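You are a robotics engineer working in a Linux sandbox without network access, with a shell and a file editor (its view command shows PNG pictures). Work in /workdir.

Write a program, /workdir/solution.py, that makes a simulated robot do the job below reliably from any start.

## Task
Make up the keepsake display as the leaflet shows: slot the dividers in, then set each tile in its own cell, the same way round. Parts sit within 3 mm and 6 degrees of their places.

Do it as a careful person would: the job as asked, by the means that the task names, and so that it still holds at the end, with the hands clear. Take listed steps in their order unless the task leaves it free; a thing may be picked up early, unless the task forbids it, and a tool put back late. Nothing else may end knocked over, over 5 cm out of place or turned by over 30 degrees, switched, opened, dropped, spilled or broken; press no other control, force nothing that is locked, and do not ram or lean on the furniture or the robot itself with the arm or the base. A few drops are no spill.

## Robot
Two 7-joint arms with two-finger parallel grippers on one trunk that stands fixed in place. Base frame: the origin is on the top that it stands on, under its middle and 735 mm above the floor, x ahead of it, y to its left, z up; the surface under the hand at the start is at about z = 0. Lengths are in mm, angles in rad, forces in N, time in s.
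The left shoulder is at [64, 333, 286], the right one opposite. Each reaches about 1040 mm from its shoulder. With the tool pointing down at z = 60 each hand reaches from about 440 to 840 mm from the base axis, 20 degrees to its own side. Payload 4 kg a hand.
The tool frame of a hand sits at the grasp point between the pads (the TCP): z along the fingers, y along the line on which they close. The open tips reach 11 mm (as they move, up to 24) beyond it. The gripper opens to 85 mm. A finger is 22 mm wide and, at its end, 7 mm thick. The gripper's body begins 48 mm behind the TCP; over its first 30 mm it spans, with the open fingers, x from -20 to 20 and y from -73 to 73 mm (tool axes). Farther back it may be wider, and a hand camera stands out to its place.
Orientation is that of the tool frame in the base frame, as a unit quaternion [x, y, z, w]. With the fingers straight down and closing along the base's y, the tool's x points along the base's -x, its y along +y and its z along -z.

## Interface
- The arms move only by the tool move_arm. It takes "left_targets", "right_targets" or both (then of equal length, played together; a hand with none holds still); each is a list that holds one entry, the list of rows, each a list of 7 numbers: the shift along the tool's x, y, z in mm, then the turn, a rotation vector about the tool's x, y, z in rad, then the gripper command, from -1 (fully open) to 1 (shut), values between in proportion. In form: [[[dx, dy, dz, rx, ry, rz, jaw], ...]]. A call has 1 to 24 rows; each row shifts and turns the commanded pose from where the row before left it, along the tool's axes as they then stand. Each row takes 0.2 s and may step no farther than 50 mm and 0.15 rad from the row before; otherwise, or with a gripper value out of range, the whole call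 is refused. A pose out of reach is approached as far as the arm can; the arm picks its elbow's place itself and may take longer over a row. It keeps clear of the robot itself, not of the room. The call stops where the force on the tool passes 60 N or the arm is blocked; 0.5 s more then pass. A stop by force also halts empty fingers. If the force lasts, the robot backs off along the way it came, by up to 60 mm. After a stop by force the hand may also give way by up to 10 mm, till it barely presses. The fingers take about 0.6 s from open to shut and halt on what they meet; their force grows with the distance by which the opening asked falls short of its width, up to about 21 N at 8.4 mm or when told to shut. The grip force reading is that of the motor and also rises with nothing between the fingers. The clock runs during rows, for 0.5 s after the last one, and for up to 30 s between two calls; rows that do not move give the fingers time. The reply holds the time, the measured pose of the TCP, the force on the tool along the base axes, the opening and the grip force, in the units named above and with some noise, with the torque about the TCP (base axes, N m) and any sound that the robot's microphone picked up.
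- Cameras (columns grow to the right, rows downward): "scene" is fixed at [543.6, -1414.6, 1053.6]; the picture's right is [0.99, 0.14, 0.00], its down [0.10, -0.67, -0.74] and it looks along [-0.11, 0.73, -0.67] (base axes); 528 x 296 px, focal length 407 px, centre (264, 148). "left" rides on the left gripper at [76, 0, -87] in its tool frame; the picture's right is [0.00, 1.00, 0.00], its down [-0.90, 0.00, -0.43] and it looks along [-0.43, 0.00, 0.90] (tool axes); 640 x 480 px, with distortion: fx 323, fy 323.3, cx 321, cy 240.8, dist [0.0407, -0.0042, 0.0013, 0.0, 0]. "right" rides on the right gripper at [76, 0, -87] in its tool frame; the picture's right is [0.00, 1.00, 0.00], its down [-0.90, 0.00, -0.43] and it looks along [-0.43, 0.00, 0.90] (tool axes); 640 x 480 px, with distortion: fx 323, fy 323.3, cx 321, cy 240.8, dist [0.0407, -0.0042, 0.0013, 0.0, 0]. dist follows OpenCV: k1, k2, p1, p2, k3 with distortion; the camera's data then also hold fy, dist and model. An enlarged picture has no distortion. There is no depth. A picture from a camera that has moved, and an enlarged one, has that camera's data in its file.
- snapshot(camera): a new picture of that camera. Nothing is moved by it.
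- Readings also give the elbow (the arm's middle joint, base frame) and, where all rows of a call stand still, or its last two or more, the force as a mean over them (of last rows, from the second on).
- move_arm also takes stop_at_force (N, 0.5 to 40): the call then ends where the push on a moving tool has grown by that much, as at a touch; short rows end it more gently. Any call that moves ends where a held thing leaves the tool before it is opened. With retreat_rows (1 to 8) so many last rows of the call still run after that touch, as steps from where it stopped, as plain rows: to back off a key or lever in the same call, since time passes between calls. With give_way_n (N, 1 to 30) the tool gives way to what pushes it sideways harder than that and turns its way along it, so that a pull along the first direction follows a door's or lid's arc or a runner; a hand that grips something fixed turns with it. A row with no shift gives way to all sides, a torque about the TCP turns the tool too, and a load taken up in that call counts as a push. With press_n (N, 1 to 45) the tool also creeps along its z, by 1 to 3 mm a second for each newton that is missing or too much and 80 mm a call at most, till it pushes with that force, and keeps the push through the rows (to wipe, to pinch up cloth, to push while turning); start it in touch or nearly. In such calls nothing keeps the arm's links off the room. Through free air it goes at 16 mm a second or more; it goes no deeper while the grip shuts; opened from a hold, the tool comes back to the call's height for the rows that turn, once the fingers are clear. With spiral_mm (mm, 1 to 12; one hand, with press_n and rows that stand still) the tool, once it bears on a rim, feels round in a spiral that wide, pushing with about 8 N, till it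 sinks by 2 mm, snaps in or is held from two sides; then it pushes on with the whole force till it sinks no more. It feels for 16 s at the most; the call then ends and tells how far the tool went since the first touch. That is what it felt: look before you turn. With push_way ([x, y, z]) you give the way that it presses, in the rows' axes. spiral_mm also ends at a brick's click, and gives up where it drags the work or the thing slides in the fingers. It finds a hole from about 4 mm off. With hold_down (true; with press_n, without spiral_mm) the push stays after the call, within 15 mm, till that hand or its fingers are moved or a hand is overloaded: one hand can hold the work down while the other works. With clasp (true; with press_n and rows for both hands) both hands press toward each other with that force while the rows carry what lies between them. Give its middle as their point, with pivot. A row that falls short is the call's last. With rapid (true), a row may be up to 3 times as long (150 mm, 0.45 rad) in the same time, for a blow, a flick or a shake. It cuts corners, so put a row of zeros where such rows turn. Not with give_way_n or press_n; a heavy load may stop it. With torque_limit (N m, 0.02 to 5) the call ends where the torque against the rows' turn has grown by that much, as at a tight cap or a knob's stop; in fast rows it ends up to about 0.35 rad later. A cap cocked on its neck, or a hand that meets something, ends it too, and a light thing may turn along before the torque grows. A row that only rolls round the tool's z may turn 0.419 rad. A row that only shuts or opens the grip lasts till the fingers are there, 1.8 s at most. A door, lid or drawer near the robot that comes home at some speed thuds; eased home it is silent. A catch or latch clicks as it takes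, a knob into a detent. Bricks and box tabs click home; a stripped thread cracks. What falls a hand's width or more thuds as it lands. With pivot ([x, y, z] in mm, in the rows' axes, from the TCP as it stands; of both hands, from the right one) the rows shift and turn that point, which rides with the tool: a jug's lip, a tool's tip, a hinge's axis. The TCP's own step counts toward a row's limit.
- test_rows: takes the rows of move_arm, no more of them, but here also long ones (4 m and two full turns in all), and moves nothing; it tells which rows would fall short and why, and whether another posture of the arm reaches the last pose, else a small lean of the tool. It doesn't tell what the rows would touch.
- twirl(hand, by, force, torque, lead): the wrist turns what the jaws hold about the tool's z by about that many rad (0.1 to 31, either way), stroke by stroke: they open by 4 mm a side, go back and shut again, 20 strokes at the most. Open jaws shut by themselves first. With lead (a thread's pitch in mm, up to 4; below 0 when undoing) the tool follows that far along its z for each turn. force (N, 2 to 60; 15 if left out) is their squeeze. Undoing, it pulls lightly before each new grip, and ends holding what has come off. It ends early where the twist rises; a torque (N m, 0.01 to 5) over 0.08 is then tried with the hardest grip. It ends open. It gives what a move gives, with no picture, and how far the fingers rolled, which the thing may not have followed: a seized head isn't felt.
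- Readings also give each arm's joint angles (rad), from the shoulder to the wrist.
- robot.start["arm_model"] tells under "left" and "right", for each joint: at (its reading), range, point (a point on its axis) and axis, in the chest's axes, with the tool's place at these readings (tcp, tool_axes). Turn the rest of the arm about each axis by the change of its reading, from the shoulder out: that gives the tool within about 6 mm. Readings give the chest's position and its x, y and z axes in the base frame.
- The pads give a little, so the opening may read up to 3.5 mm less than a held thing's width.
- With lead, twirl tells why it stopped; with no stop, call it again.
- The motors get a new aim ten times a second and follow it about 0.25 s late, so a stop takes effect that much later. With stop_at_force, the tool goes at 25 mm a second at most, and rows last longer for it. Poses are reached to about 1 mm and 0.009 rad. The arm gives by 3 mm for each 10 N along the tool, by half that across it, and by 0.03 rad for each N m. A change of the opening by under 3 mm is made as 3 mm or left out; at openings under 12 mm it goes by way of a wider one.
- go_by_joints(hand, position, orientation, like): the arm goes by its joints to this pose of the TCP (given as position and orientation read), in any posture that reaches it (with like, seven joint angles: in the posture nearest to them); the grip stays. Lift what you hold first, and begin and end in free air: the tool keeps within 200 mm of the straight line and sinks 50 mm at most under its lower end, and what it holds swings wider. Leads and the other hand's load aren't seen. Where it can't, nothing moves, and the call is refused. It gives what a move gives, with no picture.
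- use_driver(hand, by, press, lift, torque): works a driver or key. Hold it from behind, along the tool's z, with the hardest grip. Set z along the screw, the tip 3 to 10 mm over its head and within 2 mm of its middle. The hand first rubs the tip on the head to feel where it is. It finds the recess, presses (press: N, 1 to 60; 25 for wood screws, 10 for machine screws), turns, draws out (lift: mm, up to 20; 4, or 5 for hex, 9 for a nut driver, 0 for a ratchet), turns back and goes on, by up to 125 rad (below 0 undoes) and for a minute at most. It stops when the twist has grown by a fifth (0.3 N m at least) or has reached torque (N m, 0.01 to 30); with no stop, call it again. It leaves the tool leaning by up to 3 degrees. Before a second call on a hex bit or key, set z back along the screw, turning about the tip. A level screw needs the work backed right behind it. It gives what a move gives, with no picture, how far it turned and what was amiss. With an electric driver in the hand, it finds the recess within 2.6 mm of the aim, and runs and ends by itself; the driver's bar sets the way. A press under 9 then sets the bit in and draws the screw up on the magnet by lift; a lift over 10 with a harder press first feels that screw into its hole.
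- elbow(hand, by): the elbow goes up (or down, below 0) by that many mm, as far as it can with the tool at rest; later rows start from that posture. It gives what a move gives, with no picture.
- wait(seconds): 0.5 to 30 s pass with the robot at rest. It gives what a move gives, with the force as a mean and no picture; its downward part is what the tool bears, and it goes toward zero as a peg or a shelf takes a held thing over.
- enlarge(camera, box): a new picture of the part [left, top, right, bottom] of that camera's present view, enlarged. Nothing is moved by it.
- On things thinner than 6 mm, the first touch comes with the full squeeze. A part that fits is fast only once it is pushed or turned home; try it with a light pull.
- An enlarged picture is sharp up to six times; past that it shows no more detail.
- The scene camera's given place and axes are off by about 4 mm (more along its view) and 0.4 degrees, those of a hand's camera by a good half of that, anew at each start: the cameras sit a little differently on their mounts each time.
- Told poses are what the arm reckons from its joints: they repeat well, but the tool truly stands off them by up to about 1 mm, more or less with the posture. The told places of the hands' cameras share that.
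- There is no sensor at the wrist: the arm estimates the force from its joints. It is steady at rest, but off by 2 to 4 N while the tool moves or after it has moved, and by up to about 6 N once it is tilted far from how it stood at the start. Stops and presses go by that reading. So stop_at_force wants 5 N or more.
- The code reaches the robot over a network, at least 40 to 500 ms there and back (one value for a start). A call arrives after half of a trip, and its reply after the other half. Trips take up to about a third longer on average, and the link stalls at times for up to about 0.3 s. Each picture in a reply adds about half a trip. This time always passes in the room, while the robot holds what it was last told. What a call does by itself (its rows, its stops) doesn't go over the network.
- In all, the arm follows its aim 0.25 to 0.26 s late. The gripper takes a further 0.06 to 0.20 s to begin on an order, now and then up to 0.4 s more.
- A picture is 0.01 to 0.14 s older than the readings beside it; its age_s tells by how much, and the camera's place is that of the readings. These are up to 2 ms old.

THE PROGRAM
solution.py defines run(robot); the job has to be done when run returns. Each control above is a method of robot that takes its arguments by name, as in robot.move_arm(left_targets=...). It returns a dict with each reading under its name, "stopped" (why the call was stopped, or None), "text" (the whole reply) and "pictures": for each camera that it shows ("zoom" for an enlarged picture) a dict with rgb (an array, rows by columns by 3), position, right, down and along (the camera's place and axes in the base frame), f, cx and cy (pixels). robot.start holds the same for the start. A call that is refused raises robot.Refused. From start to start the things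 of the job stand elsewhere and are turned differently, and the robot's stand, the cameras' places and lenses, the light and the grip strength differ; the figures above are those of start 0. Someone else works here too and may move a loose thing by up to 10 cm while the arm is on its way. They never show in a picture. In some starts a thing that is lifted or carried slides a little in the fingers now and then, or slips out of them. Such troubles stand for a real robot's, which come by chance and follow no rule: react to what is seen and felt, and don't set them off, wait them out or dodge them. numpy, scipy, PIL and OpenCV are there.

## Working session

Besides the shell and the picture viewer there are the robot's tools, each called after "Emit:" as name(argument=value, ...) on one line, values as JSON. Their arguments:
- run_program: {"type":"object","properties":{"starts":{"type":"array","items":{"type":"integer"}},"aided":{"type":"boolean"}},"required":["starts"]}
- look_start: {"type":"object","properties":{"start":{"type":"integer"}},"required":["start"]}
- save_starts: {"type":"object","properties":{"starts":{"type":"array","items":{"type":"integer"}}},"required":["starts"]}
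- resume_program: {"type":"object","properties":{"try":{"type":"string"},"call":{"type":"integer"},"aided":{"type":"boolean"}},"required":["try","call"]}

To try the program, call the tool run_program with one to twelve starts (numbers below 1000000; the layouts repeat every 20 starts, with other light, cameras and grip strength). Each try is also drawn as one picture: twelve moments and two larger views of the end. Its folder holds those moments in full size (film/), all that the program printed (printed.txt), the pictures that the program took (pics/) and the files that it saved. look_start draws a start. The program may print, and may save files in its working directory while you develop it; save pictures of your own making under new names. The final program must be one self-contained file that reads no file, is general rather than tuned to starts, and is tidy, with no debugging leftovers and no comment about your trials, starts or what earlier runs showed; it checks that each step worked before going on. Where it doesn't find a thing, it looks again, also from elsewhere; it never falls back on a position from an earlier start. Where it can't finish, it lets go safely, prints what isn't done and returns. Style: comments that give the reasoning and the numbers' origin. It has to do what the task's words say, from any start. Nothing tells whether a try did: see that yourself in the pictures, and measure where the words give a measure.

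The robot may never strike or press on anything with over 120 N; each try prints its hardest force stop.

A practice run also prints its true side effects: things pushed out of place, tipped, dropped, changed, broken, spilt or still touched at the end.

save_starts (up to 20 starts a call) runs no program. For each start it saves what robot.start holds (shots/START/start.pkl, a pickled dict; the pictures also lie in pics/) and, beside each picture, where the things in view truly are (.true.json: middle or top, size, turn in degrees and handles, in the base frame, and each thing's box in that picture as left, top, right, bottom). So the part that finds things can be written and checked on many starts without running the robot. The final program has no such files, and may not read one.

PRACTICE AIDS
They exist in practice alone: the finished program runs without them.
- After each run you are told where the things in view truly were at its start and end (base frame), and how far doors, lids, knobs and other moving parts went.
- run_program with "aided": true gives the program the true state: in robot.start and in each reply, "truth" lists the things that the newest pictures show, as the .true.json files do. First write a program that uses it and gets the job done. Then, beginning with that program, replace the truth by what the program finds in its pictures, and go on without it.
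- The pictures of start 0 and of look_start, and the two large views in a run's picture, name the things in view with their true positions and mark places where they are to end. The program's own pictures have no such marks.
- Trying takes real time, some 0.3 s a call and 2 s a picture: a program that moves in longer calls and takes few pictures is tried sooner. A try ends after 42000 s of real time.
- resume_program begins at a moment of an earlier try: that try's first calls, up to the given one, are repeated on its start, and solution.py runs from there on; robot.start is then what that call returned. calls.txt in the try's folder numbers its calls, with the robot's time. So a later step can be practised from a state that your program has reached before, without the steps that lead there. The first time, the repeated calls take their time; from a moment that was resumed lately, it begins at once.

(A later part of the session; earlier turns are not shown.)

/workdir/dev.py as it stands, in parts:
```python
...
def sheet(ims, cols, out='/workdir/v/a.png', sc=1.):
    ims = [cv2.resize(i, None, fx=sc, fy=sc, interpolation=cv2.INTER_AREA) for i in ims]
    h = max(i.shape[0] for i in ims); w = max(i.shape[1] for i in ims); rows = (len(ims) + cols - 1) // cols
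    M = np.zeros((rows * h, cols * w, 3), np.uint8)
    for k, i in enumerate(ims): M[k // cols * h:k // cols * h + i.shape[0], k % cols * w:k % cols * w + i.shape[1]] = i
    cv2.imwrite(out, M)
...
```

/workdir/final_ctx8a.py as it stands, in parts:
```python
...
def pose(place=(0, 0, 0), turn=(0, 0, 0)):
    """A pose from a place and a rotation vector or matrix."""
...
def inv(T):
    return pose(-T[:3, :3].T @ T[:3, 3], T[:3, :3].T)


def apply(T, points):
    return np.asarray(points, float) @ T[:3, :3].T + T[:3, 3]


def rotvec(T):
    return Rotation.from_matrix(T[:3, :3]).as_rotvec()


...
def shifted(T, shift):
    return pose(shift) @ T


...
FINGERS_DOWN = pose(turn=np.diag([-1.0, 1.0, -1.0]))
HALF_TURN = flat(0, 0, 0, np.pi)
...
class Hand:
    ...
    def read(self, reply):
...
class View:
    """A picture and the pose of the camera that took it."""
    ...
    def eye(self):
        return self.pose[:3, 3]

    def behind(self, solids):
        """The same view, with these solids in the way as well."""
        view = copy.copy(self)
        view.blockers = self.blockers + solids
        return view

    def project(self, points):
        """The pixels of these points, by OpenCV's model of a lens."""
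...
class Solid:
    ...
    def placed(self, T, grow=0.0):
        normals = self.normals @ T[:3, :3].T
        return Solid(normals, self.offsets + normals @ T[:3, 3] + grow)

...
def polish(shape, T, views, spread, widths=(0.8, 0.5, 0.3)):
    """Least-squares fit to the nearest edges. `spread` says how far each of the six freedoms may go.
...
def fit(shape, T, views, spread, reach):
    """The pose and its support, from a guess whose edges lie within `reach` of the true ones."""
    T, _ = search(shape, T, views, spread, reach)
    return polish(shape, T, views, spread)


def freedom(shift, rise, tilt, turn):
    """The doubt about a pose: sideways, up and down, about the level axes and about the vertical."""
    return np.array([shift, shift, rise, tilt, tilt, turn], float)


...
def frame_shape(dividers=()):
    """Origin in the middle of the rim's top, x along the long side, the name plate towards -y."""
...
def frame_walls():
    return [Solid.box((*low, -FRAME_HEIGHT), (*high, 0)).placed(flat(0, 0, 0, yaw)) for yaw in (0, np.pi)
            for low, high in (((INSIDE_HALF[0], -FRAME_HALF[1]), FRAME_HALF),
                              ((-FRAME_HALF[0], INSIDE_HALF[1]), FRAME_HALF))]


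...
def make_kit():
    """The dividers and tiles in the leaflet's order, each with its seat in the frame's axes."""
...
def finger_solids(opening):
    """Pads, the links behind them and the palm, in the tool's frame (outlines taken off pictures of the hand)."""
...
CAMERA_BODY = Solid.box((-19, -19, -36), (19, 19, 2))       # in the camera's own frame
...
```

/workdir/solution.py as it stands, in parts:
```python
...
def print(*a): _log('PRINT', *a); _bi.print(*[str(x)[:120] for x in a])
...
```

```bash
cd /workdir && cp final_ctx8a.py solution.py && cat > s55.py <<'E'
from dev import *
from PIL import Image
R='runs/027_start206/pics/'
ml=pose((-0.97,-0.34,3.12),np.radians([-0.04,-0.1,-0.05])); mr=pose((0.62,-1.98,-1.11),np.radians([-0.17,-0.08,-0.04]))
fl=pose((385.65,-300.65,38),np.radians([0.05,-0.07,-45.08])); fr=pose((386.01,-299.79,38),np.radians([0.1,-0.03,-45.14]))
def V(n,m):
    j=json.load(open(R+'%03d_zoom.json'%n)); j['rgb']=np.array(Image.open(R+'%03d_zoom.png'%n).convert('RGB')); return View(j,m)
d,t=make_kit(); part=d[0]; sh=frame_shape()
j0=json.load(open(R+'000_left.json'))
cam=pose((76,0,-87),Rotation.from_matrix(np.array([[0,1,0],[-.9,0,-.43],[-.43,0,.9]]).T).as_matrix())
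ims=[]
pairs=[71,75,80,84,87,93,96,99,104,107,111,116,120,123,127,131]
held=None
for n in pairs:
    own,side=V(n,ml),V(n+1,mr)
    tool=own.told@inv(cam)
    fing=[s.placed(tool,1.2) for s in finger_solids(3.9)]
    own.blockers=fing; side.blockers=fing+[CAMERA_BODY.placed(own.told)]
    if held is None: T=shifted(fl@part.seat,(0,0,40))
    else: T=tool@held
    body=[s.placed(T,3) for s in part.solids]
    f,s1=polish(sh,fl,[own.behind(body)],freedom(.4,.2,.001,.002))
    g,s2=polish(sh,fr,[side.behind(body)],freedom(1.5,.75,.001,.007))
    side.pose=f@inv(g)@side.pose
    vs=[v.behind([w.placed(f,-.3) for w in frame_walls()]) for v in (own,side)]
    S,s=fit(part.shape,T,vs,freedom(3,3,3/96,3/96),9); S,s=fit(part.shape,S,vs,freedom(3,3,3/96,3/96),6)
    held=inv(tool)@S
    o=inv(f@part.seat)@S
    print(n,(inv(fl)@f)[:3,3].round(2),'%.2f %.2f %.2f'%(s1,s2,s),'ends',apply(o,[(-96,0,-24),(96,0,-24)]).round(1).tolist(),np.degrees(rotvec(o)).round(2))
    if n in (75,80,87,93,99,104):
        for x in (-96,96):
            c=side.project(apply(f@part.seat,(x,0,3)))
            ims.append(cv2.resize(cv2.getRectSubPix(side.image.astype(np.uint8),(60,60),tuple(map(float,c)))[:,:,::-1],None,fx=5.5,fy=5.5,interpolation=cv2.INTER_CUBIC))
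sheet(ims,4)
E
python3 s55.py
```

```text
71 [0.04 0.29 0.01] 0.87 0.89 0.87 ends [[-95.1, -0.1, 13.0], [96.7, -0.5, 20.9]] [ 0.19 -2.37 -0.12]
75 [ 0.05 -0.   -0.14] 0.89 0.89 0.86 ends [[-96.6, -0.8, 4.5], [95.4, -1.0, 4.9]] [ 0.   -0.12 -0.08]
80 [ 0.06 -0.14 -0.31] 0.89 0.89 0.85 ends [[-94.2, -0.3, -9.8], [97.5, -0.5, 0.0]] [-0.42 -2.93 -0.05]
84 [ 0.    0.1  -0.12] 0.90 0.90 0.86 ends [[-95.2, 0.8, 8.1], [96.5, 0.5, 17.0]] [-0.64 -2.64 -0.11]
87 [-0.17  0.24 -0.16] 0.90 0.89 0.85 ends [[-95.7, 0.4, 4.6], [96.3, 0.0, 5.8]] [ 0.13 -0.36 -0.11]
93 [ 0.03 -0.09 -0.22] 0.90 0.89 0.84 ends [[-96.7, 0.8, 0.5], [95.3, 0.1, -3.4]] [ 0.45  1.18 -0.22]
96 [-0.    0.03 -0.14] 0.90 0.89 0.87 ends [[-97.0, 0.6, 18.9], [95.0, -0.1, 15.0]] [ 0.45  1.17 -0.2 ]
99 [0.07 0.12 0.04] 0.89 0.89 0.86 ends [[-96.1, 0.4, 4.1], [95.9, -0.2, 4.4]] [ 0.03 -0.07 -0.16]
104 [ 0.21  0.21 -0.06] 0.90 0.89 0.86 ends [[-93.7, 0.0, -4.7], [98.2, -0.4, 0.2]] [-0.64 -1.47 -0.12]
107 [-0.11  0.46 -0.15] 0.90 0.90 0.86 ends [[-94.6, 0.4, 13.0], [97.3, 0.2, 17.6]] [-0.41 -1.36 -0.06]
111 [-0.16  0.46 -0.17] 0.89 0.89 0.85 ends [[-95.2, 0.4, 3.0], [96.8, 0.0, 4.1]] [ 0.16 -0.32 -0.12]
116 [-0.27  0.5  -0.12] 0.90 0.89 0.85 ends [[-95.0, 0.4, -2.1], [96.9, 0.1, 0.7]] [-0.44 -0.83 -0.08]
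120 [ 0.08  0.45 -0.01] 0.90 0.89 0.86 ends [[-95.7, -0.1, 16.3], [96.3, -0.3, 17.6]] [-0.21 -0.4  -0.08]
123 [-0.14  0.35 -0.14] 0.90 0.89 0.86 ends [[-95.9, 0.0, 4.0], [96.1, -0.3, 3.9]] [ 0.09  0.02 -0.1 ]
127 [-0.09  0.3   0.04] 0.90 0.89 0.82 ends [[-94.6, -0.7, -1.7], [97.4, -1.3, -0.2]] [-0.08 -0.43 -0.17]
131 [-0.15  0.33 -0.16] 0.90 0.90 0.86 ends [[-95.7, -0.7, 16.4], [96.3, -1.4, 17.4]] [ 0.04 -0.32 -0.19]
```

View /workdir/v/a.png

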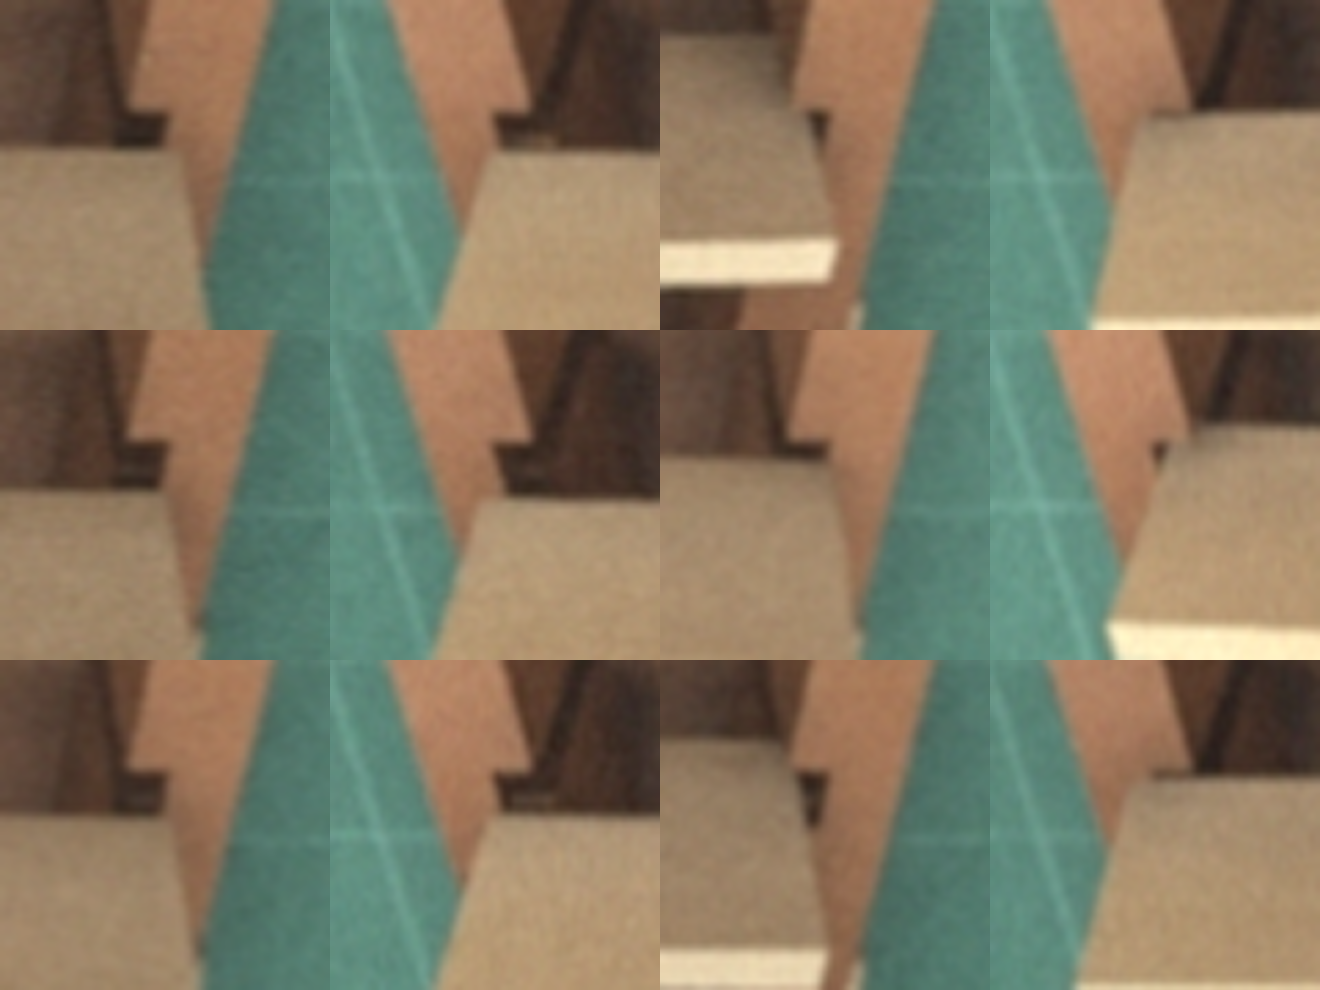

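```bash
cd /workdir && python3 - <<'E'
s=open('s55.py').read()
s=s.replace("    if n in (75,80","    q=inv(f@part.seat)@tool; print('      tool',q[:3,3].round(2),np.degrees(rotvec(q@inv(FINGERS_DOWN)@ (HALF_TURN if q[0,0]>0 else np.eye(4)))).round(2),'in part',inv(held)[:3,3].round(2))\n    if n in (75,80")
open('s55.py','w').write(s)
E
python3 s55.py; cat st.py; python3 st.py 025 | tail -15
```

```text
71 [0.04 0.29 0.01] 0.87 0.89 0.87 ends [[-95.1, -0.1, 13.0], [96.7, -0.5, 20.9]] [ 0.19 -2.37 -0.12]
      tool [-2.24 -0.25 51.73] [-0.1  -5.15 -0.12] in part [-1.59  0.13 10.89]
75 [ 0.05 -0.   -0.14] 0.89 0.89 0.86 ends [[-96.6, -0.8, 4.5], [95.4, -1.0, 4.9]] [ 0.   -0.12 -0.08]
      tool [-2.26 -0.77 39.46] [-0.32 -2.87 -0.07] in part [-1.62  0.14 10.74]
80 [ 0.06 -0.14 -0.31] 0.89 0.89 0.85 ends [[-94.2, -0.3, -9.8], [97.5, -0.5, 0.0]] [-0.42 -2.93 -0.05]
      tool [-0.85 -0.18 29.71] [-0.3  -3.28  0.  ] in part [-0.74 -0.03 10.7 ]
84 [ 0.    0.1  -0.12] 0.90 0.90 0.86 ends [[-95.2, 0.8, 8.1], [96.5, 0.5, 17.0]] [-0.64 -2.64 -0.11]
      tool [-1.47  0.99 47.6 ] [-0.3  -2.89 -0.06] in part [-0.51 -0.08 11.11]
87 [-0.17  0.24 -0.16] 0.90 0.89 0.85 ends [[-95.7, 0.4, 4.6], [96.3, 0.0, 5.8]] [ 0.13 -0.36 -0.11]
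      tool [-0.55  0.06 39.82] [ 0.36 -0.57 -0.06] in part [-0.62 -0.08 10.59]
93 [ 0.03 -0.09 -0.22] 0.90 0.89 0.84 ends [[-96.7, 0.8, 0.5], [95.3, 0.1, -3.4]] [ 0.45  1.18 -0.22]
      tool [-1.07  0.27 33.29] [ 0.26 -0.02 -0.15] in part [-1.06  0.06 10.73]
96 [-0.    0.03 -0.14] 0.90 0.89 0.87 ends [[-97.0, 0.6, 18.9], [95.0, -0.1, 15.0]] [ 0.45  1.17 -0.2 ]
      tool [-1.22  0.08 52.2 ] [ 0.27 -0.05 -0.15] in part [-0.96  0.09 11.21]
99 [0.07 0.12 0.04] 0.89 0.89 0.86 ends [[-96.1, 0.4, 4.1], [95.9, -0.2, 4.4]] [ 0.03 -0.07 -0.16]
      tool [-1.14  0.21 39.38] [-0.24 -1.3  -0.11] in part [-0.98  0.11 11.12]
104 [ 0.21  0.21 -0.06] 0.90 0.89 0.86 ends [[-93.7, 0.0, -4.7], [98.2, -0.4, 0.2]] [-0.64 -1.47 -0.12]
      tool [ 0.84  0.12 32.66] [-0.23 -1.3  -0.08] in part [-0.51 -0.1  10.93]
107 [-0.11  0.46 -0.15] 0.90 0.90 0.86 ends [[-94.6, 0.4, 13.0], [97.3, 0.2, 17.6]] [-0.41 -1.36 -0.06]
      tool [ 0.07  0.48 50.31] [-0.24 -1.26 -0.04] in part [-0.46 -0.06 11.01]
111 [-0.16  0.46 -0.17] 0.89 0.89 0.85 ends [[-95.2, 0.4, 3.0], [96.8, 0.0, 4.1]] [ 0.16 -0.32 -0.12]
      tool [ 0.06  0.07 38.27] [ 0.24 -0.16 -0.08] in part [-0.52 -0.06 10.73]
116 [-0.27  0.5  -0.12] 0.90 0.89 0.85 ends [[-95.0, 0.4, -2.1], [96.9, 0.1, 0.7]] [-0.44 -0.83 -0.08]
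      tool [ 0.14  0.33 34.36] [ 0.03 -0.28 -0.09] in part [-0.3  -0.17 11.07]
120 [ 0.08  0.45 -0.01] 0.90 0.89 0.86 ends [[-95.7, -0.1, 16.3], [96.3, -0.3, 17.6]] [-0.21 -0.4  -0.08]
      tool [-0.21 -0.27 52.05] [ 0.33  0.09 -0.08] in part [-0.22 -0.19 11.1 ]
123 [-0.14  0.35 -0.14] 0.90 0.89 0.86 ends [[-95.9, 0.0, 4.0], [96.1, -0.3, 3.9]] [ 0.09  0.02 -0.1 ]
      tool [-0.19 -0.4  38.84] [ 0.63  0.59 -0.1 ] in part [-0.29 -0.2  10.86]
127 [-0.09  0.3   0.04] 0.90 0.89 0.82 ends [[-94.6, -0.7, -1.7], [97.4, -1.3, -0.2]] [-0.08 -0.43 -0.17]
      tool [ 0.79 -1.16 34.44] [ 0.64  0.35 -0.13] in part [-0.3  -0.19 11.4 ]
131 [-0.15  0.33 -0.16] 0.90 0.90 0.86 ends [[-95.7, -0.7, 16.4], [96.3, -1.4, 17.4]] [ 0.04 -0.32 -0.19]
      tool [ 0.01 -1.27 52.08] [ 0.64  0.38 -0.15] in part [-0.11 -0.2  11.19]
import glob,re,sys
for r in sorted(glob.glob(f'/workdir/runs/{sys.argv[1]}_*/log.txt')):
    t=open(r).read()
    print(r.split('/')[3][9:], *[s[:5]+str(s.count('fit sight')) for s in t.split('\n== ')[1:] if s.count('fit sight')>3], 'cal', *[l.split()[-1] for l in t.split('\n') if 'calib' in l], 'f%d'%t.count('find brown pine black'), 'NS%d'%t.count('NOT SEATED'), end='; ')
167 photo4 cal 0.88 0.90 f1 NS0; 174 cal 0.89 0.90 f1 NS0; 175 cal 0.90 0.90 f1 NS0; 176 cal 0.91 0.90 f1 NS0; 178 long 6 short6 cal 0.90 0.89 f1 NS0; 179 cal 0.90 0.89 f2 NS0; 180 cal 0.90 0.90 f1 NS0; 181 cal 0.86 0.90 f1 NS0; 182 cal 0.90 0.90 f1 NS0; 187 cal 0.89 0.90 f1 NS0; 189 cal 0.90 0.90 f1 NS0; 197 long 6 short15 cal 0.89 0.89 f1 NS0; 
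```

```bash
cd /workdir && md5sum solution.py
```

```text
2bc05aaede010c06c4c3ed2b56106ec9  solution.py
```

Emit:
run_program(starts=[210,211,212,213,214,215,216,217,218,219])

```text
start 210: the program ran to its end; ended at 615 s after 427 calls; force stops 0; side effects: none; picture: runs/029_start210/film.png
truly, at the start (base frame, mm): short divider middle [209.0, -88.0, 21.0], turned -45.0 degrees; short divider middle [258.0, -39.0, 21.0], turned -45.0 degrees; cotton reel tile middle [409.0, -495.0, 28.0], turned -25.0 degrees; wooden house tile middle [789.0, -454.0, 23.0], turned -17.0 degrees; thimble tile middle [648.0, -564.0, 27.0], turned -45.0 degrees; wooden star tile middle [555.0, -353.0, 26.0], turned 128.0 degrees; holiday photo tile middle [574.0, -580.0, 26.0], turned -43.0 degrees; wooden heart tile middle [535.0, -707.0, 22.0], turned -31.0 degrees; paper rose tile middle [723.0, -537.0, 26.0], turned -38.0 degrees; toy block tile middle [580.0, -495.0, 26.0], turned -45.0 degrees; party cork tile middle [509.0, -424.0, 29.0], turned -45.0 degrees; keepsake display leaflet middle [591.0, -118.0, 133.0], turned -44.0 degrees; keepsake frame middle [385.0, -301.0, 24.0], turned -45.0 degrees; project board middle [385.0, -301.0, 10.0], turned -45.0 degrees
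truly, at the end (base frame, mm): long divider middle [407.0, -279.0, 26.0], turned -45.0 degrees; long divider middle [365.0, -321.0, 26.0], turned -45.0 degrees; short divider middle [358.0, -273.0, 26.0], turned 45.0 degrees; short divider middle [413.0, -328.0, 26.0], turned 45.0 degrees; cotton reel tile middle [378.0, -214.0, 33.0], turned -45.0 degrees; wooden house tile middle [425.0, -261.0, 31.0], turned -45.0 degrees; thimble tile middle [471.0, -309.0, 32.0], turned 135.0 degrees; wooden star tile middle [339.0, -253.0, 31.0], turned -45.0 degrees; holiday photo tile middle [385.0, -300.0, 31.0], turned -45.0 degrees; wooden heart tile middle [433.0, -348.0, 31.0], turned -45.0 degrees; paper rose tile middle [299.0, -291.0, 31.0], turned -44.0 degrees; toy block tile middle [347.0, -339.0, 31.0], turned -45.0 degrees; party cork tile middle [394.0, -386.0, 34.0], turned -45.0 degrees
The display is made up.

start 211: the program ran to its end; ended at 731 s after 463 calls; force stops 0; side effects: none; picture: runs/029_start211/film.png
truly, at the start (base frame, mm): long divider middle [110.0, -187.0, 21.0], turned -45.0 degrees; long divider middle [159.0, -138.0, 21.0], turned -45.0 degrees; short divider middle [209.0, -88.0, 21.0], turned -45.0 degrees; short divider middle [258.0, -39.0, 21.0], turned -45.0 degrees; cotton reel tile middle [468.0, -648.0, 24.0], turned -66.0 degrees; wooden house tile middle [686.0, -416.0, 26.0], turned -50.0 degrees; thimble tile middle [760.0, -458.0, 27.0], turned 126.0 degrees; wooden star tile middle [573.0, -361.0, 26.0], turned -45.0 degrees; holiday photo tile middle [451.0, -475.0, 26.0], turned 29.0 degrees; wooden heart tile middle [231.0, -504.0, 17.0], turned -93.0 degrees; paper rose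 tile middle [733.0, -535.0, 26.0], turned 130.0 degrees; toy block tile middle [689.0, -612.0, 23.0], turned -109.0 degrees; party cork tile middle [509.0, -424.0, 29.0], turned -45.0 degrees; keepsake display leaflet middle [575.0, -111.0, 133.0], turned -45.0 degrees; keepsake frame middle [385.0, -301.0, 24.0], turned -45.0 degrees; project board middle [385.0, -301.0, 10.0], turned -45.0 degrees
truly, at the end (base frame, mm): long divider middle [364.0, -322.0, 26.0], turned -45.0 degrees; long divider middle [406.0, -279.0, 26.0], turned -45.0 degrees; short divider middle [413.0, -328.0, 26.0], turned -135.0 degrees; short divider middle [357.0, -272.0, 26.0], turned 45.0 degrees; cotton reel tile middle [377.0, -214.0, 33.0], turned 136.0 degrees; wooden house tile middle [425.0, -261.0, 31.0], turned -45.0 degrees; thimble tile middle [472.0, -309.0, 32.0], turned -45.0 degrees; wooden star tile middle [337.0, -253.0, 31.0], turned -45.0 degrees; holiday photo tile middle [385.0, -300.0, 31.0], turned -45.0 degrees; wooden heart tile middle [433.0, -347.0, 31.0], turned -45.0 degrees; paper rose tile middle [298.0, -292.0, 31.0], turned -44.0 degrees; toy block tile middle [346.0, -340.0, 31.0], turned 135.0 degrees; party cork tile middle [394.0, -386.0, 34.0], turned -44.0 degrees
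Trying again: the photo has moved.
The display is made up.

start 212: the program ran to its end; ended at 686 s after 430 calls; force stops 0; side effects: none; picture: runs/029_start212/film.png
truly, at the start (base frame, mm): long divider middle [110.0, -187.0, 21.0], turned -45.0 degrees; long divider middle [159.0, -138.0, 21.0], turned -45.0 degrees; short divider middle [209.0, -88.0, 21.0], turned -45.0 degrees; short divider middle [258.0, -39.0, 21.0], turned -45.0 degrees; cotton reel tile middle [353.0, -701.0, 19.0], turned -177.0 degrees; wooden house tile middle [746.0, -438.0, 26.0], turned 151.0 degrees; thimble tile middle [666.0, -542.0, 27.0], turned -138.0 degrees; wooden star tile middle [573.0, -361.0, 26.0], turned -45.0 degrees; holiday photo tile middle [316.0, -464.0, 25.0], turned -36.0 degrees; wooden heart tile middle [511.0, -588.0, 26.0], turned -175.0 degrees; paper rose tile middle [651.0, -407.0, 26.0], turned 97.0 degrees; toy block tile middle [598.0, -486.0, 26.0], turned 66.0 degrees; party cork tile middle [532.0, -420.0, 29.0], turned -28.0 degrees; keepsake display leaflet middle [575.0, -111.0, 133.0], turned -45.0 degrees; keepsake frame middle [385.0, -301.0, 24.0], turned -45.0 degrees; project board middle [385.0, -301.0, 10.0], turned -45.0 degrees
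truly, at the end (base frame, mm): long divider middle [364.0, -322.0, 26.0], turned -45.0 degrees; long divider middle [406.0, -279.0, 26.0], turned -45.0 degrees; short divider middle [412.0, -328.0, 26.0], turned -135.0 degrees; short divider middle [357.0, -273.0, 26.0], turned 45.0 degrees; cotton reel tile middle [376.0, -214.0, 33.0], turned 135.0 degrees; wooden house tile middle [424.0, -262.0, 31.0], turned -45.0 degrees; thimble tile middle [470.0, -309.0, 32.0], turned -45.0 degrees; wooden star tile middle [338.0, -253.0, 31.0], turned -45.0 degrees; holiday photo tile middle [385.0, -301.0, 31.0], turned -45.0 degrees; wooden heart tile middle [432.0, -347.0, 31.0], turned -45.0 degrees; paper rose tile middle [299.0, -292.0, 31.0], turned -45.0 degrees; toy block tile middle [346.0, -340.0, 31.0], turned 135.0 degrees; party cork tile middle [393.0, -387.0, 34.0], turned 135.0 degrees
The display is made up.

start 213: the program ran to its end; ended at 611 s after 441 calls; force stops 0; side effects: none; picture: runs/029_start213/film.png
truly, at the start (base frame, mm): long divider middle [110.0, -187.0, 21.0], turned -45.0 degrees; long divider middle [159.0, -138.0, 21.0], turned -45.0 degrees; short divider middle [209.0, -88.0, 21.0], turned -45.0 degrees; short divider middle [258.0, -39.0, 21.0], turned -45.0 degrees; cotton reel tile middle [357.0, -569.0, 19.0], turned 163.0 degrees; wooden house tile middle [586.0, -491.0, 26.0], turned 21.0 degrees; thimble tile middle [634.0, -601.0, 27.0], turned 158.0 degrees; wooden star tile middle [460.0, -467.0, 26.0], turned 136.0 degrees; holiday photo tile middle [484.0, -566.0, 26.0], turned -45.0 degrees; wooden heart tile middle [561.0, -663.0, 26.0], turned -31.0 degrees; paper rose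 tile middle [684.0, -508.0, 26.0], turned 92.0 degrees; toy block tile middle [701.0, -371.0, 24.0], turned 93.0 degrees; party cork tile middle [542.0, -356.0, 29.0], turned 55.0 degrees; keepsake display leaflet middle [575.0, -111.0, 133.0], turned -45.0 degrees; keepsake frame middle [385.0, -301.0, 24.0], turned -45.0 degrees; project board middle [385.0, -301.0, 10.0], turned -45.0 degrees
truly, at the end (base frame, mm): long divider middle [364.0, -322.0, 26.0], turned -45.0 degrees; long divider middle [406.0, -279.0, 26.0], turned -45.0 degrees; short divider middle [413.0, -328.0, 26.0], turned -135.0 degrees; short divider middle [358.0, -273.0, 26.0], turned 45.0 degrees; cotton reel tile middle [376.0, -214.0, 33.0], turned -45.0 degrees; wooden house tile middle [424.0, -262.0, 31.0], turned -45.0 degrees; thimble tile middle [471.0, -308.0, 32.0], turned 135.0 degrees; wooden star tile middle [337.0, -253.0, 31.0], turned -45.0 degrees; holiday photo tile middle [385.0, -301.0, 31.0], turned -45.0 degrees; wooden heart tile middle [432.0, -348.0, 31.0], turned -45.0 degrees; paper rose tile middle [298.0, -292.0, 31.0], turned -45.0 degrees; toy block tile middle [346.0, -340.0, 31.0], turned 135.0 degrees; party cork tile middle [393.0, -387.0, 34.0], turned -44.0 degrees
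The display is made up.

start 214: the program ran to its end; ended at 776 s after 482 calls; force stops 0; side effects: none; picture: runs/029_start214/film.png
truly, at the start (base frame, mm): long divider middle [110.0, -187.0, 21.0], turned -45.0 degrees; short divider middle [258.0, -39.0, 21.0], turned -45.0 degrees; cotton reel tile middle [378.0, -622.0, 19.0], turned -131.0 degrees; wooden house tile middle [682.0, -404.0, 26.0], turned 57.0 degrees; thimble tile middle [685.0, -618.0, 24.0], turned -29.0 degrees; wooden star tile middle [527.0, -409.0, 26.0], turned 63.0 degrees; holiday photo tile middle [290.0, -437.0, 26.0], turned -7.0 degrees; wooden heart tile middle [515.0, -680.0, 23.0], turned -112.0 degrees; paper rose tile middle [599.0, -583.0, 26.0], turned -149.0 degrees; toy block tile middle [810.0, -481.0, 23.0], turned -168.0 degrees; party cork tile middle [486.0, -500.0, 29.0], turned -85.0 degrees; keepsake display leaflet middle [575.0, -111.0, 133.0], turned -45.0 degrees; keepsake frame middle [385.0, -301.0, 24.0], turned -45.0 degrees; project board middle [385.0, -301.0, 10.0], turned -45.0 degrees
truly, at the end (base frame, mm): long divider middle [407.0, -279.0, 26.0], turned -45.0 degrees; long divider middle [364.0, -321.0, 26.0], turned -45.0 degrees; short divider middle [413.0, -328.0, 26.0], turned -135.0 degrees; short divider middle [358.0, -273.0, 26.0], turned 45.0 degrees; cotton reel tile middle [378.0, -214.0, 33.0], turned -45.0 degrees; wooden house tile middle [425.0, -261.0, 31.0], turned -45.0 degrees; thimble tile middle [472.0, -310.0, 32.0], turned -45.0 degrees; wooden star tile middle [338.0, -253.0, 31.0], turned -45.0 degrees; holiday photo tile middle [386.0, -300.0, 31.0], turned -45.0 degrees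; wooden heart tile middle [433.0, -348.0, 31.0], turned -45.0 degrees; paper rose tile middle [299.0, -292.0, 31.0], turned -45.0 degrees; toy block tile middle [347.0, -340.0, 31.0], turned -45.0 degrees; party cork tile middle [395.0, -387.0, 34.0], turned -45.0 degrees
Trying again: the cotton reel has moved.
Trying again: the right hand did not arrive (stopped in row 8 (right hand): the held thing left the tool; the commanded pose is now the measured one).
The display is made up.

start 215: the program ran to its end; ended at 762 s after 436 calls; force stops 0; side effects: none; picture: runs/029_start215/film.png
truly, at the start (base frame, mm): long divider middle [110.0, -187.0, 21.0], turned -45.0 degrees; long divider middle [159.0, -138.0, 21.0], turned -45.0 degrees; short divider middle [258.0, -39.0, 21.0], turned -45.0 degrees; cotton reel tile middle [431.0, -586.0, 26.0], turned 61.0 degrees; wooden house tile middle [701.0, -392.0, 26.0], turned -78.0 degrees; thimble tile middle [610.0, -590.0, 27.0], turned 137.0 degrees; wooden star tile middle [595.0, -345.0, 26.0], turned -18.0 degrees; holiday photo tile middle [539.0, -540.0, 26.0], turned 89.0 degrees; wooden heart tile middle [225.0, -450.0, 17.0], turned -8.0 degrees; paper rose tile middle [791.0, -515.0, 22.0], turned -22.0 degrees; toy block tile middle [613.0, -462.0, 26.0], turned 83.0 degrees; party cork tile middle [507.0, -402.0, 29.0], turned 105.0 degrees; keepsake display leaflet middle [575.0, -111.0, 133.0], turned -45.0 degrees; keepsake frame middle [385.0, -301.0, 24.0], turned -45.0 degrees; project board middle [385.0, -301.0, 10.0], turned -45.0 degrees
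truly, at the end (base frame, mm): long divider middle [406.0, -279.0, 26.0], turned -45.0 degrees; long divider middle [364.0, -322.0, 26.0], turned -45.0 degrees; short divider middle [357.0, -273.0, 26.0], turned 45.0 degrees; short divider middle [413.0, -329.0, 26.0], turned 45.0 degrees; cotton reel tile middle [377.0, -215.0, 33.0], turned -46.0 degrees; wooden house tile middle [425.0, -262.0, 31.0], turned -45.0 degrees; thimble tile middle [471.0, -309.0, 32.0], turned 135.0 degrees; wooden star tile middle [338.0, -253.0, 31.0], turned -45.0 degrees; holiday photo tile middle [385.0, -300.0, 31.0], turned -45.0 degrees; wooden heart tile middle [433.0, -348.0, 31.0], turned -45.0 degrees; paper rose tile middle [299.0, -291.0, 31.0], turned -45.0 degrees; toy block tile middle [347.0, -340.0, 31.0], turned 135.0 degrees; party cork tile middle [394.0, -387.0, 34.0], turned 135.0 degrees
The display is made up.

start 216: the program ran to its end; ended at 744 s after 445 calls; force stops 0; side effects: none; picture: runs/029_start216/film.png
truly, at the start (base frame, mm): long divider middle [110.0, -187.0, 21.0], turned -45.0 degrees; long divider middle [159.0, -138.0, 21.0], turned -45.0 degrees; short divider middle [209.0, -88.0, 21.0], turned -45.0 degrees; short divider middle [258.0, -39.0, 21.0], turned -45.0 degrees; cotton reel tile middle [465.0, -561.0, 28.0], turned -23.0 degrees; wooden house tile middle [687.0, -406.0, 26.0], turned 57.0 degrees; thimble tile middle [694.0, -619.0, 23.0], turned 143.0 degrees; wooden star tile middle [609.0, -374.0, 26.0], turned 70.0 degrees; holiday photo tile middle [298.0, -464.0, 23.0], turned -142.0 degrees; wooden heart tile middle [535.0, -701.0, 23.0], turned 118.0 degrees; paper rose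 tile middle [754.0, -537.0, 24.0], turned 59.0 degrees; toy block tile middle [569.0, -483.0, 26.0], turned 67.0 degrees; party cork tile middle [509.0, -407.0, 29.0], turned -134.0 degrees; keepsake display leaflet middle [578.0, -110.0, 133.0], turned -45.0 degrees; keepsake frame middle [385.0, -301.0, 24.0], turned -45.0 degrees; project board middle [385.0, -301.0, 10.0], turned -45.0 degrees
truly, at the end (base frame, mm): long divider middle [406.0, -280.0, 26.0], turned -45.0 degrees; long divider middle [364.0, -322.0, 26.0], turned -45.0 degrees; short divider middle [412.0, -328.0, 26.0], turned -135.0 degrees; short divider middle [357.0, -274.0, 26.0], turned 45.0 degrees; cotton reel tile middle [376.0, -214.0, 33.0], turned -45.0 degrees; wooden house tile middle [423.0, -262.0, 31.0], turned -45.0 degrees; thimble tile middle [472.0, -310.0, 32.0], turned 135.0 degrees; wooden star tile middle [337.0, -254.0, 31.0], turned -45.0 degrees; holiday photo tile middle [385.0, -301.0, 31.0], turned -45.0 degrees; wooden heart tile middle [433.0, -348.0, 31.0], turned -45.0 degrees; paper rose tile middle [299.0, -293.0, 31.0], turned -44.0 degrees; toy block tile middle [346.0, -340.0, 31.0], turned 135.0 degrees; party cork tile middle [393.0, -387.0, 34.0], turned -45.0 degrees
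The display is made up.

start 217: the program ran to its end; ended at 663 s after 450 calls; force stops 0; side effects: none; picture: runs/029_start217/film.png
truly, at the start (base frame, mm): long divider middle [110.0, -187.0, 21.0], turned -45.0 degrees; long divider middle [159.0, -138.0, 21.0], turned -45.0 degrees; short divider middle [209.0, -88.0, 21.0], turned -45.0 degrees; short divider middle [258.0, -39.0, 21.0], turned -45.0 degrees; cotton reel tile middle [247.0, -471.0, 19.0], turned -27.0 degrees; wooden house tile middle [725.0, -506.0, 26.0], turned -129.0 degrees; thimble tile middle [622.0, -458.0, 27.0], turned 22.0 degrees; wooden star tile middle [605.0, -365.0, 26.0], turned -137.0 degrees; holiday photo tile middle [604.0, -641.0, 26.0], turned 63.0 degrees; wooden heart tile middle [478.0, -655.0, 22.0], turned 32.0 degrees; paper rose tile middle [700.0, -376.0, 23.0], turned 119.0 degrees; toy block tile middle [788.0, -452.0, 22.0], turned -39.0 degrees; party cork tile middle [520.0, -383.0, 29.0], turned 79.0 degrees; keepsake display leaflet middle [575.0, -111.0, 133.0], turned -45.0 degrees; keepsake frame middle [385.0, -301.0, 24.0], turned -45.0 degrees; project board middle [385.0, -301.0, 10.0], turned -45.0 degrees
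truly, at the end (base frame, mm): long divider middle [407.0, -279.0, 26.0], turned -45.0 degrees; long divider middle [364.0, -322.0, 26.0], turned -45.0 degrees; short divider middle [413.0, -328.0, 26.0], turned -135.0 degrees; short divider middle [358.0, -273.0, 26.0], turned 45.0 degrees; cotton reel tile middle [377.0, -214.0, 33.0], turned -46.0 degrees; wooden house tile middle [424.0, -261.0, 31.0], turned -45.0 degrees; thimble tile middle [472.0, -309.0, 32.0], turned 135.0 degrees; wooden star tile middle [338.0, -253.0, 31.0], turned -45.0 degrees; holiday photo tile middle [386.0, -301.0, 31.0], turned -45.0 degrees; wooden heart tile middle [433.0, -348.0, 31.0], turned -46.0 degrees; paper rose tile middle [300.0, -292.0, 31.0], turned -44.0 degrees; toy block tile middle [348.0, -340.0, 31.0], turned 135.0 degrees; party cork tile middle [394.0, -387.0, 34.0], turned 135.0 degrees
Trying again: the house has moved.
The display is made up.

start 218: the program ran to its end; ended at 947 s after 550 calls; force stops 0; side effects: none; picture: runs/029_start218/film.png
truly, at the start (base frame, mm): long divider middle [110.0, -187.0, 21.0], turned -45.0 degrees; long divider middle [159.0, -138.0, 21.0], turned -45.0 degrees; short divider middle [209.0, -88.0, 21.0], turned -45.0 degrees; short divider middle [258.0, -39.0, 21.0], turned -45.0 degrees; cotton reel tile middle [466.0, -618.0, 27.0], turned -164.0 degrees; wooden house tile middle [610.0, -414.0, 26.0], turned 40.0 degrees; thimble tile middle [666.0, -460.0, 27.0], turned -88.0 degrees; wooden star tile middle [573.0, -361.0, 26.0], turned -45.0 degrees; holiday photo tile middle [315.0, -490.0, 23.0], turned 69.0 degrees; wooden heart tile middle [614.0, -658.0, 26.0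], turned -94.0 degrees; paper rose tile middle [792.0, -457.0, 22.0], turned -14.0 degrees; toy block tile middle [538.0, -524.0, 26.0], turned -135.0 degrees; party cork tile middle [474.0, -419.0, 29.0], turned -155.0 degrees; keepsake display leaflet middle [575.0, -111.0, 133.0], turned -45.0 degrees; keepsake frame middle [385.0, -301.0, 24.0], turned -45.0 degrees; project board middle [385.0, -301.0, 10.0], turned -45.0 degrees
truly, at the end (base frame, mm): long divider middle [407.0, -280.0, 26.0], turned -45.0 degrees; long divider middle [364.0, -322.0, 26.0], turned -45.0 degrees; short divider middle [358.0, -273.0, 26.0], turned 45.0 degrees; short divider middle [413.0, -329.0, 26.0], turned 45.0 degrees; cotton reel tile middle [377.0, -214.0, 33.0], turned 136.0 degrees; wooden house tile middle [425.0, -262.0, 31.0], turned -45.0 degrees; thimble tile middle [471.0, -310.0, 32.0], turned -45.0 degrees; wooden star tile middle [338.0, -254.0, 31.0], turned -45.0 degrees; holiday photo tile middle [315.0, -490.0, 23.0], turned 68.0 degrees; wooden heart tile middle [433.0, -348.0, 31.0], turned -45.0 degrees; paper rose tile middle [299.0, -291.0, 31.0], turned -44.0 degrees; toy block tile middle [346.0, -340.0, 31.0], turned -45.0 degrees; party cork tile middle [393.0, -388.0, 34.0], turned 135.0 degrees
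Trying again: the right hand did not arrive (None).
Trying again: the right hand did not arrive (None).
Trying again: the right hand did not arrive (None).
Trying again: the right hand did not arrive (None).
Trying again: the right hand did not arrive (None).
Trying again: the right hand did not arrive (None).
Trying again: the right hand did not arrive (None).
Trying again: the right hand did not arrive (None).
Trying again: the right hand did not arrive (None).
Trying again: the right hand did not arrive (None).
Trying again: the right hand did not arrive (None).
Trying again: the right hand did not arrive (None).
Trying again: the right hand did not arrive (None).
Trying again: the right hand did not arrive (None).
Trying again: the right hand did not arrive (None).
Trying again: the right hand did not arrive (None).
Trying again: the right hand did not arrive (None).
Trying again: the right hand did not arrive (None).
Trying again: the right hand did not arrive (None).
Trying again: the right hand did not arrive (None).
Trying again: the right hand did not arrive (None).
Trying again: the right hand did not arrive (None).
Trying again: the right hand did not arrive (None).
Trying again: the right hand did not arrive (None).
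Trying again: the right hand did not arrive (None).
Trying again: the right hand did not arrive (None).
Trying again: the right hand did not arrive (None).
Trying again: the right hand did not arrive (None).
Trying again: the right hand did not arrive (None).
Trying again: the right hand did not arrive (None).
Trying again: the right hand did not arrive (None).
Trying again: the right hand did not arrive (None).
Trying again: the right hand did not arrive (None).
Trying again: the right hand did not arrive (None).
Trying again: the right hand did not arrive (None).
Trying again: the right hand did not arrive (None).
Trying again: the right hand did not arrive (None).
Giving up: a part could not be put in.
Not done: photo.

start 219: the program ran to its end; ended at 703 s after 433 calls; force stops 0; side effects: none; picture: runs/029_start219/film.png
truly, at the start (base frame, mm): long divider middle [110.0, -187.0, 21.0], turned -45.0 degrees; long divider middle [159.0, -138.0, 21.0], turned -45.0 degrees; short divider middle [209.0, -88.0, 21.0], turned -45.0 degrees; short divider middle [258.0, -39.0, 21.0], turned -45.0 degrees; cotton reel tile middle [334.0, -608.0, 19.0], turned 94.0 degrees; wooden house tile middle [655.0, -596.0, 26.0], turned -127.0 degrees; thimble tile middle [585.0, -482.0, 27.0], turned 14.0 degrees; wooden star tile middle [593.0, -347.0, 26.0], turned 82.0 degrees; holiday photo tile middle [272.0, -531.0, 17.0], turned 179.0 degrees; wooden heart tile middle [552.0, -700.0, 25.0], turned 105.0 degrees; paper rose tile middle [743.0, -412.0, 22.0], turned -134.0 degrees; toy block tile middle [730.0, -523.0, 26.0], turned -107.0 degrees; party cork tile middle [493.0, -425.0, 29.0], turned -127.0 degrees; keepsake display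 leaflet middle [592.0, -118.0, 133.0], turned -44.0 degrees; keepsake frame middle [385.0, -301.0, 24.0], turned -45.0 degrees; project board middle [385.0, -301.0, 10.0], turned -45.0 degrees
truly, at the end (base frame, mm): long divider middle [365.0, -321.0, 26.0], turned -45.0 degrees; long divider middle [408.0, -279.0, 26.0], turned -45.0 degrees; short divider middle [359.0, -273.0, 26.0], turned 45.0 degrees; short divider middle [414.0, -328.0, 26.0], turned 45.0 degrees; cotton reel tile middle [378.0, -214.0, 33.0], turned 135.0 degrees; wooden house tile middle [426.0, -261.0, 31.0], turned -45.0 degrees; thimble tile middle [472.0, -309.0, 32.0], turned 135.0 degrees; wooden star tile middle [339.0, -253.0, 31.0], turned -45.0 degrees; holiday photo tile middle [387.0, -301.0, 31.0], turned -45.0 degrees; wooden heart tile middle [434.0, -348.0, 31.0], turned -45.0 degrees; paper rose tile middle [300.0, -292.0, 31.0], turned -45.0 degrees; toy block tile middle [348.0, -339.0, 31.0], turned 135.0 degrees; party cork tile middle [396.0, -386.0, 34.0], turned -45.0 degrees
The display is made up.
```

```bash
cd /workdir; awk '{printf "%s:%s:%s ", $1,$2,substr($4,1,4)}' runs/029_start218/calls.txt | tr ' ' '\n' | sed -n 255,345p | tr '\n' ' '; echo; python3 - <<'E'
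import glob,json
for f in sorted(glob.glob('/workdir/runs/029_start218/pics/*.json')):
    n=int(f.split('/')[-1].split('_')[0])
    if 320<n<440:
        j=json.load(open(f)); print(f.split('/')[-1][:-5],j['position'],j['along'],j['right'])
E
```

```text
255:501.2:move 256:501.4:enla 257:501.8:enla 258:504.6:move 259:505.9:move 260:507.2:move 261:508.6:move 262:508.8:enla 263:509.2:enla 264:510.9:move 265:511.1:enla 266:514.6:move 267:514.8:enla 268:516.6:move 269:517.9:move 270:520.2:move 271:521.9:move 272:523.6:move 273:526.9:move 274:527.2:enla 275:527.6:enla 276:529.0:move 277:529.3:enla 278:529.6:enla 279:531.6:move 280:532.7:move 281:533.8:move 282:534.9:move 283:537.0:move 284:537.3:enla 285:537.6:enla 286:540.4:move 287:541.7:move 288:543.0:move 289:544.5:move 290:544.7:enla 291:545.1:enla 292:546.5:move 293:548.6:go_b 294:549.6:move 295:554.7:go_b 296:560.2:move 297:561.1:move 298:562.2:move 299:563.3:move 300:564.4:move 301:567.6:go_b 302:568.6:move 303:569.7:move 304:570.8:move 305:576.5:move 306:577.6:move 307:578.7:move 308:579.7:move 309:585.5:go_b 310:586.5:move 311:587.6:move 312:588.7:move 313:589.8:move 314:590.9:move 315:592.0:move 316:593.1:move 317:594.2:move 318:595.3:move 319:596.4:move 320:597.5:move 321:598.6:move 322:599.7:move 323:600.8:move 324:602.0:move 325:603.1:move 326:604.2:move 327:605.3:move 328:606.4:move 329:607.5:move 330:608.6:move 331:609.6:move 332:610.8:move 333:611.9:move 334:613.0:move 335:614.1:move 336:615.2:move 337:620.8:move 338:624.6:move 339:624.8:enla 340:626.5:move 341:628.5:go_b 342:633.8:move 343:634.0:enla 344:635.7:move 345:637.0:move 
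321_zoom [142.2, -128.5, 313.8] [0.7653, -0.2335, -0.5999] [0.1275, 0.9684, -0.2144]
327_zoom [400.4, -313.5, 191.6] [-0.3547, 0.3626, -0.8619] [-0.7122, -0.702, -0.0022]
328_zoom [142.2, -128.5, 313.8] [0.7652, -0.2336, -0.5999] [0.1276, 0.9684, -0.2145]
378_zoom [612.7, -600.9, 191.9] [0.0042, -0.4251, -0.9051] [1.0, -0.0038, 0.0064]
382_zoom [607.4, -731.0, 183.0] [0.0332, 0.4186, -0.9076] [-0.9972, 0.0746, -0.0021]
391_zoom [486.3, -401.4, 180.1] [-0.3075, 0.3026, -0.9022] [-0.7105, -0.7037, 0.0061]
392_zoom [389.7, -102.5, 312.6] [0.1149, -0.7958, -0.5946] [0.9921, 0.0619, 0.1089]
394_zoom [487.1, -400.9, 168.8] [-0.3082, 0.3025, -0.902] [-0.71, -0.7042, 0.0064]
395_zoom [389.7, -102.4, 312.6] [0.1151, -0.796, -0.5943] [0.9921, 0.062, 0.1091]
398_zoom [487.0, -401.3, 157.9] [-0.3077, 0.3031, -0.9019] [-0.7106, -0.7036, 0.0059]
399_zoom [389.7, -102.4, 312.6] [0.1151, -0.796, -0.5944] [0.9921, 0.062, 0.1091]
404_zoom [486.1, -401.2, 197.9] [-0.3073, 0.3079, -0.9004] [-0.7097, -0.7046, 0.0012]
405_zoom [389.7, -102.4, 312.6] [0.1151, -0.796, -0.5943] [0.9921, 0.062, 0.1091]
409_zoom [835.3, -488.6, 190.7] [-0.1682, 0.1001, -0.9807] [-0.4992, -0.8665, -0.0028]
412_zoom [742.5, -352.8, 150.7] [0.2889, -0.6279, -0.7227] [0.856, 0.5074, -0.0986]
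431_zoom [583.3, -334.2, 194.4] [-0.0013, -0.4278, -0.9039] [1.0, 0.0017, -0.0023]
433_zoom [654.4, -318.0, 165.8] [-0.4217, -0.4081, -0.8097] [0.703, -0.7111, -0.0077]
```

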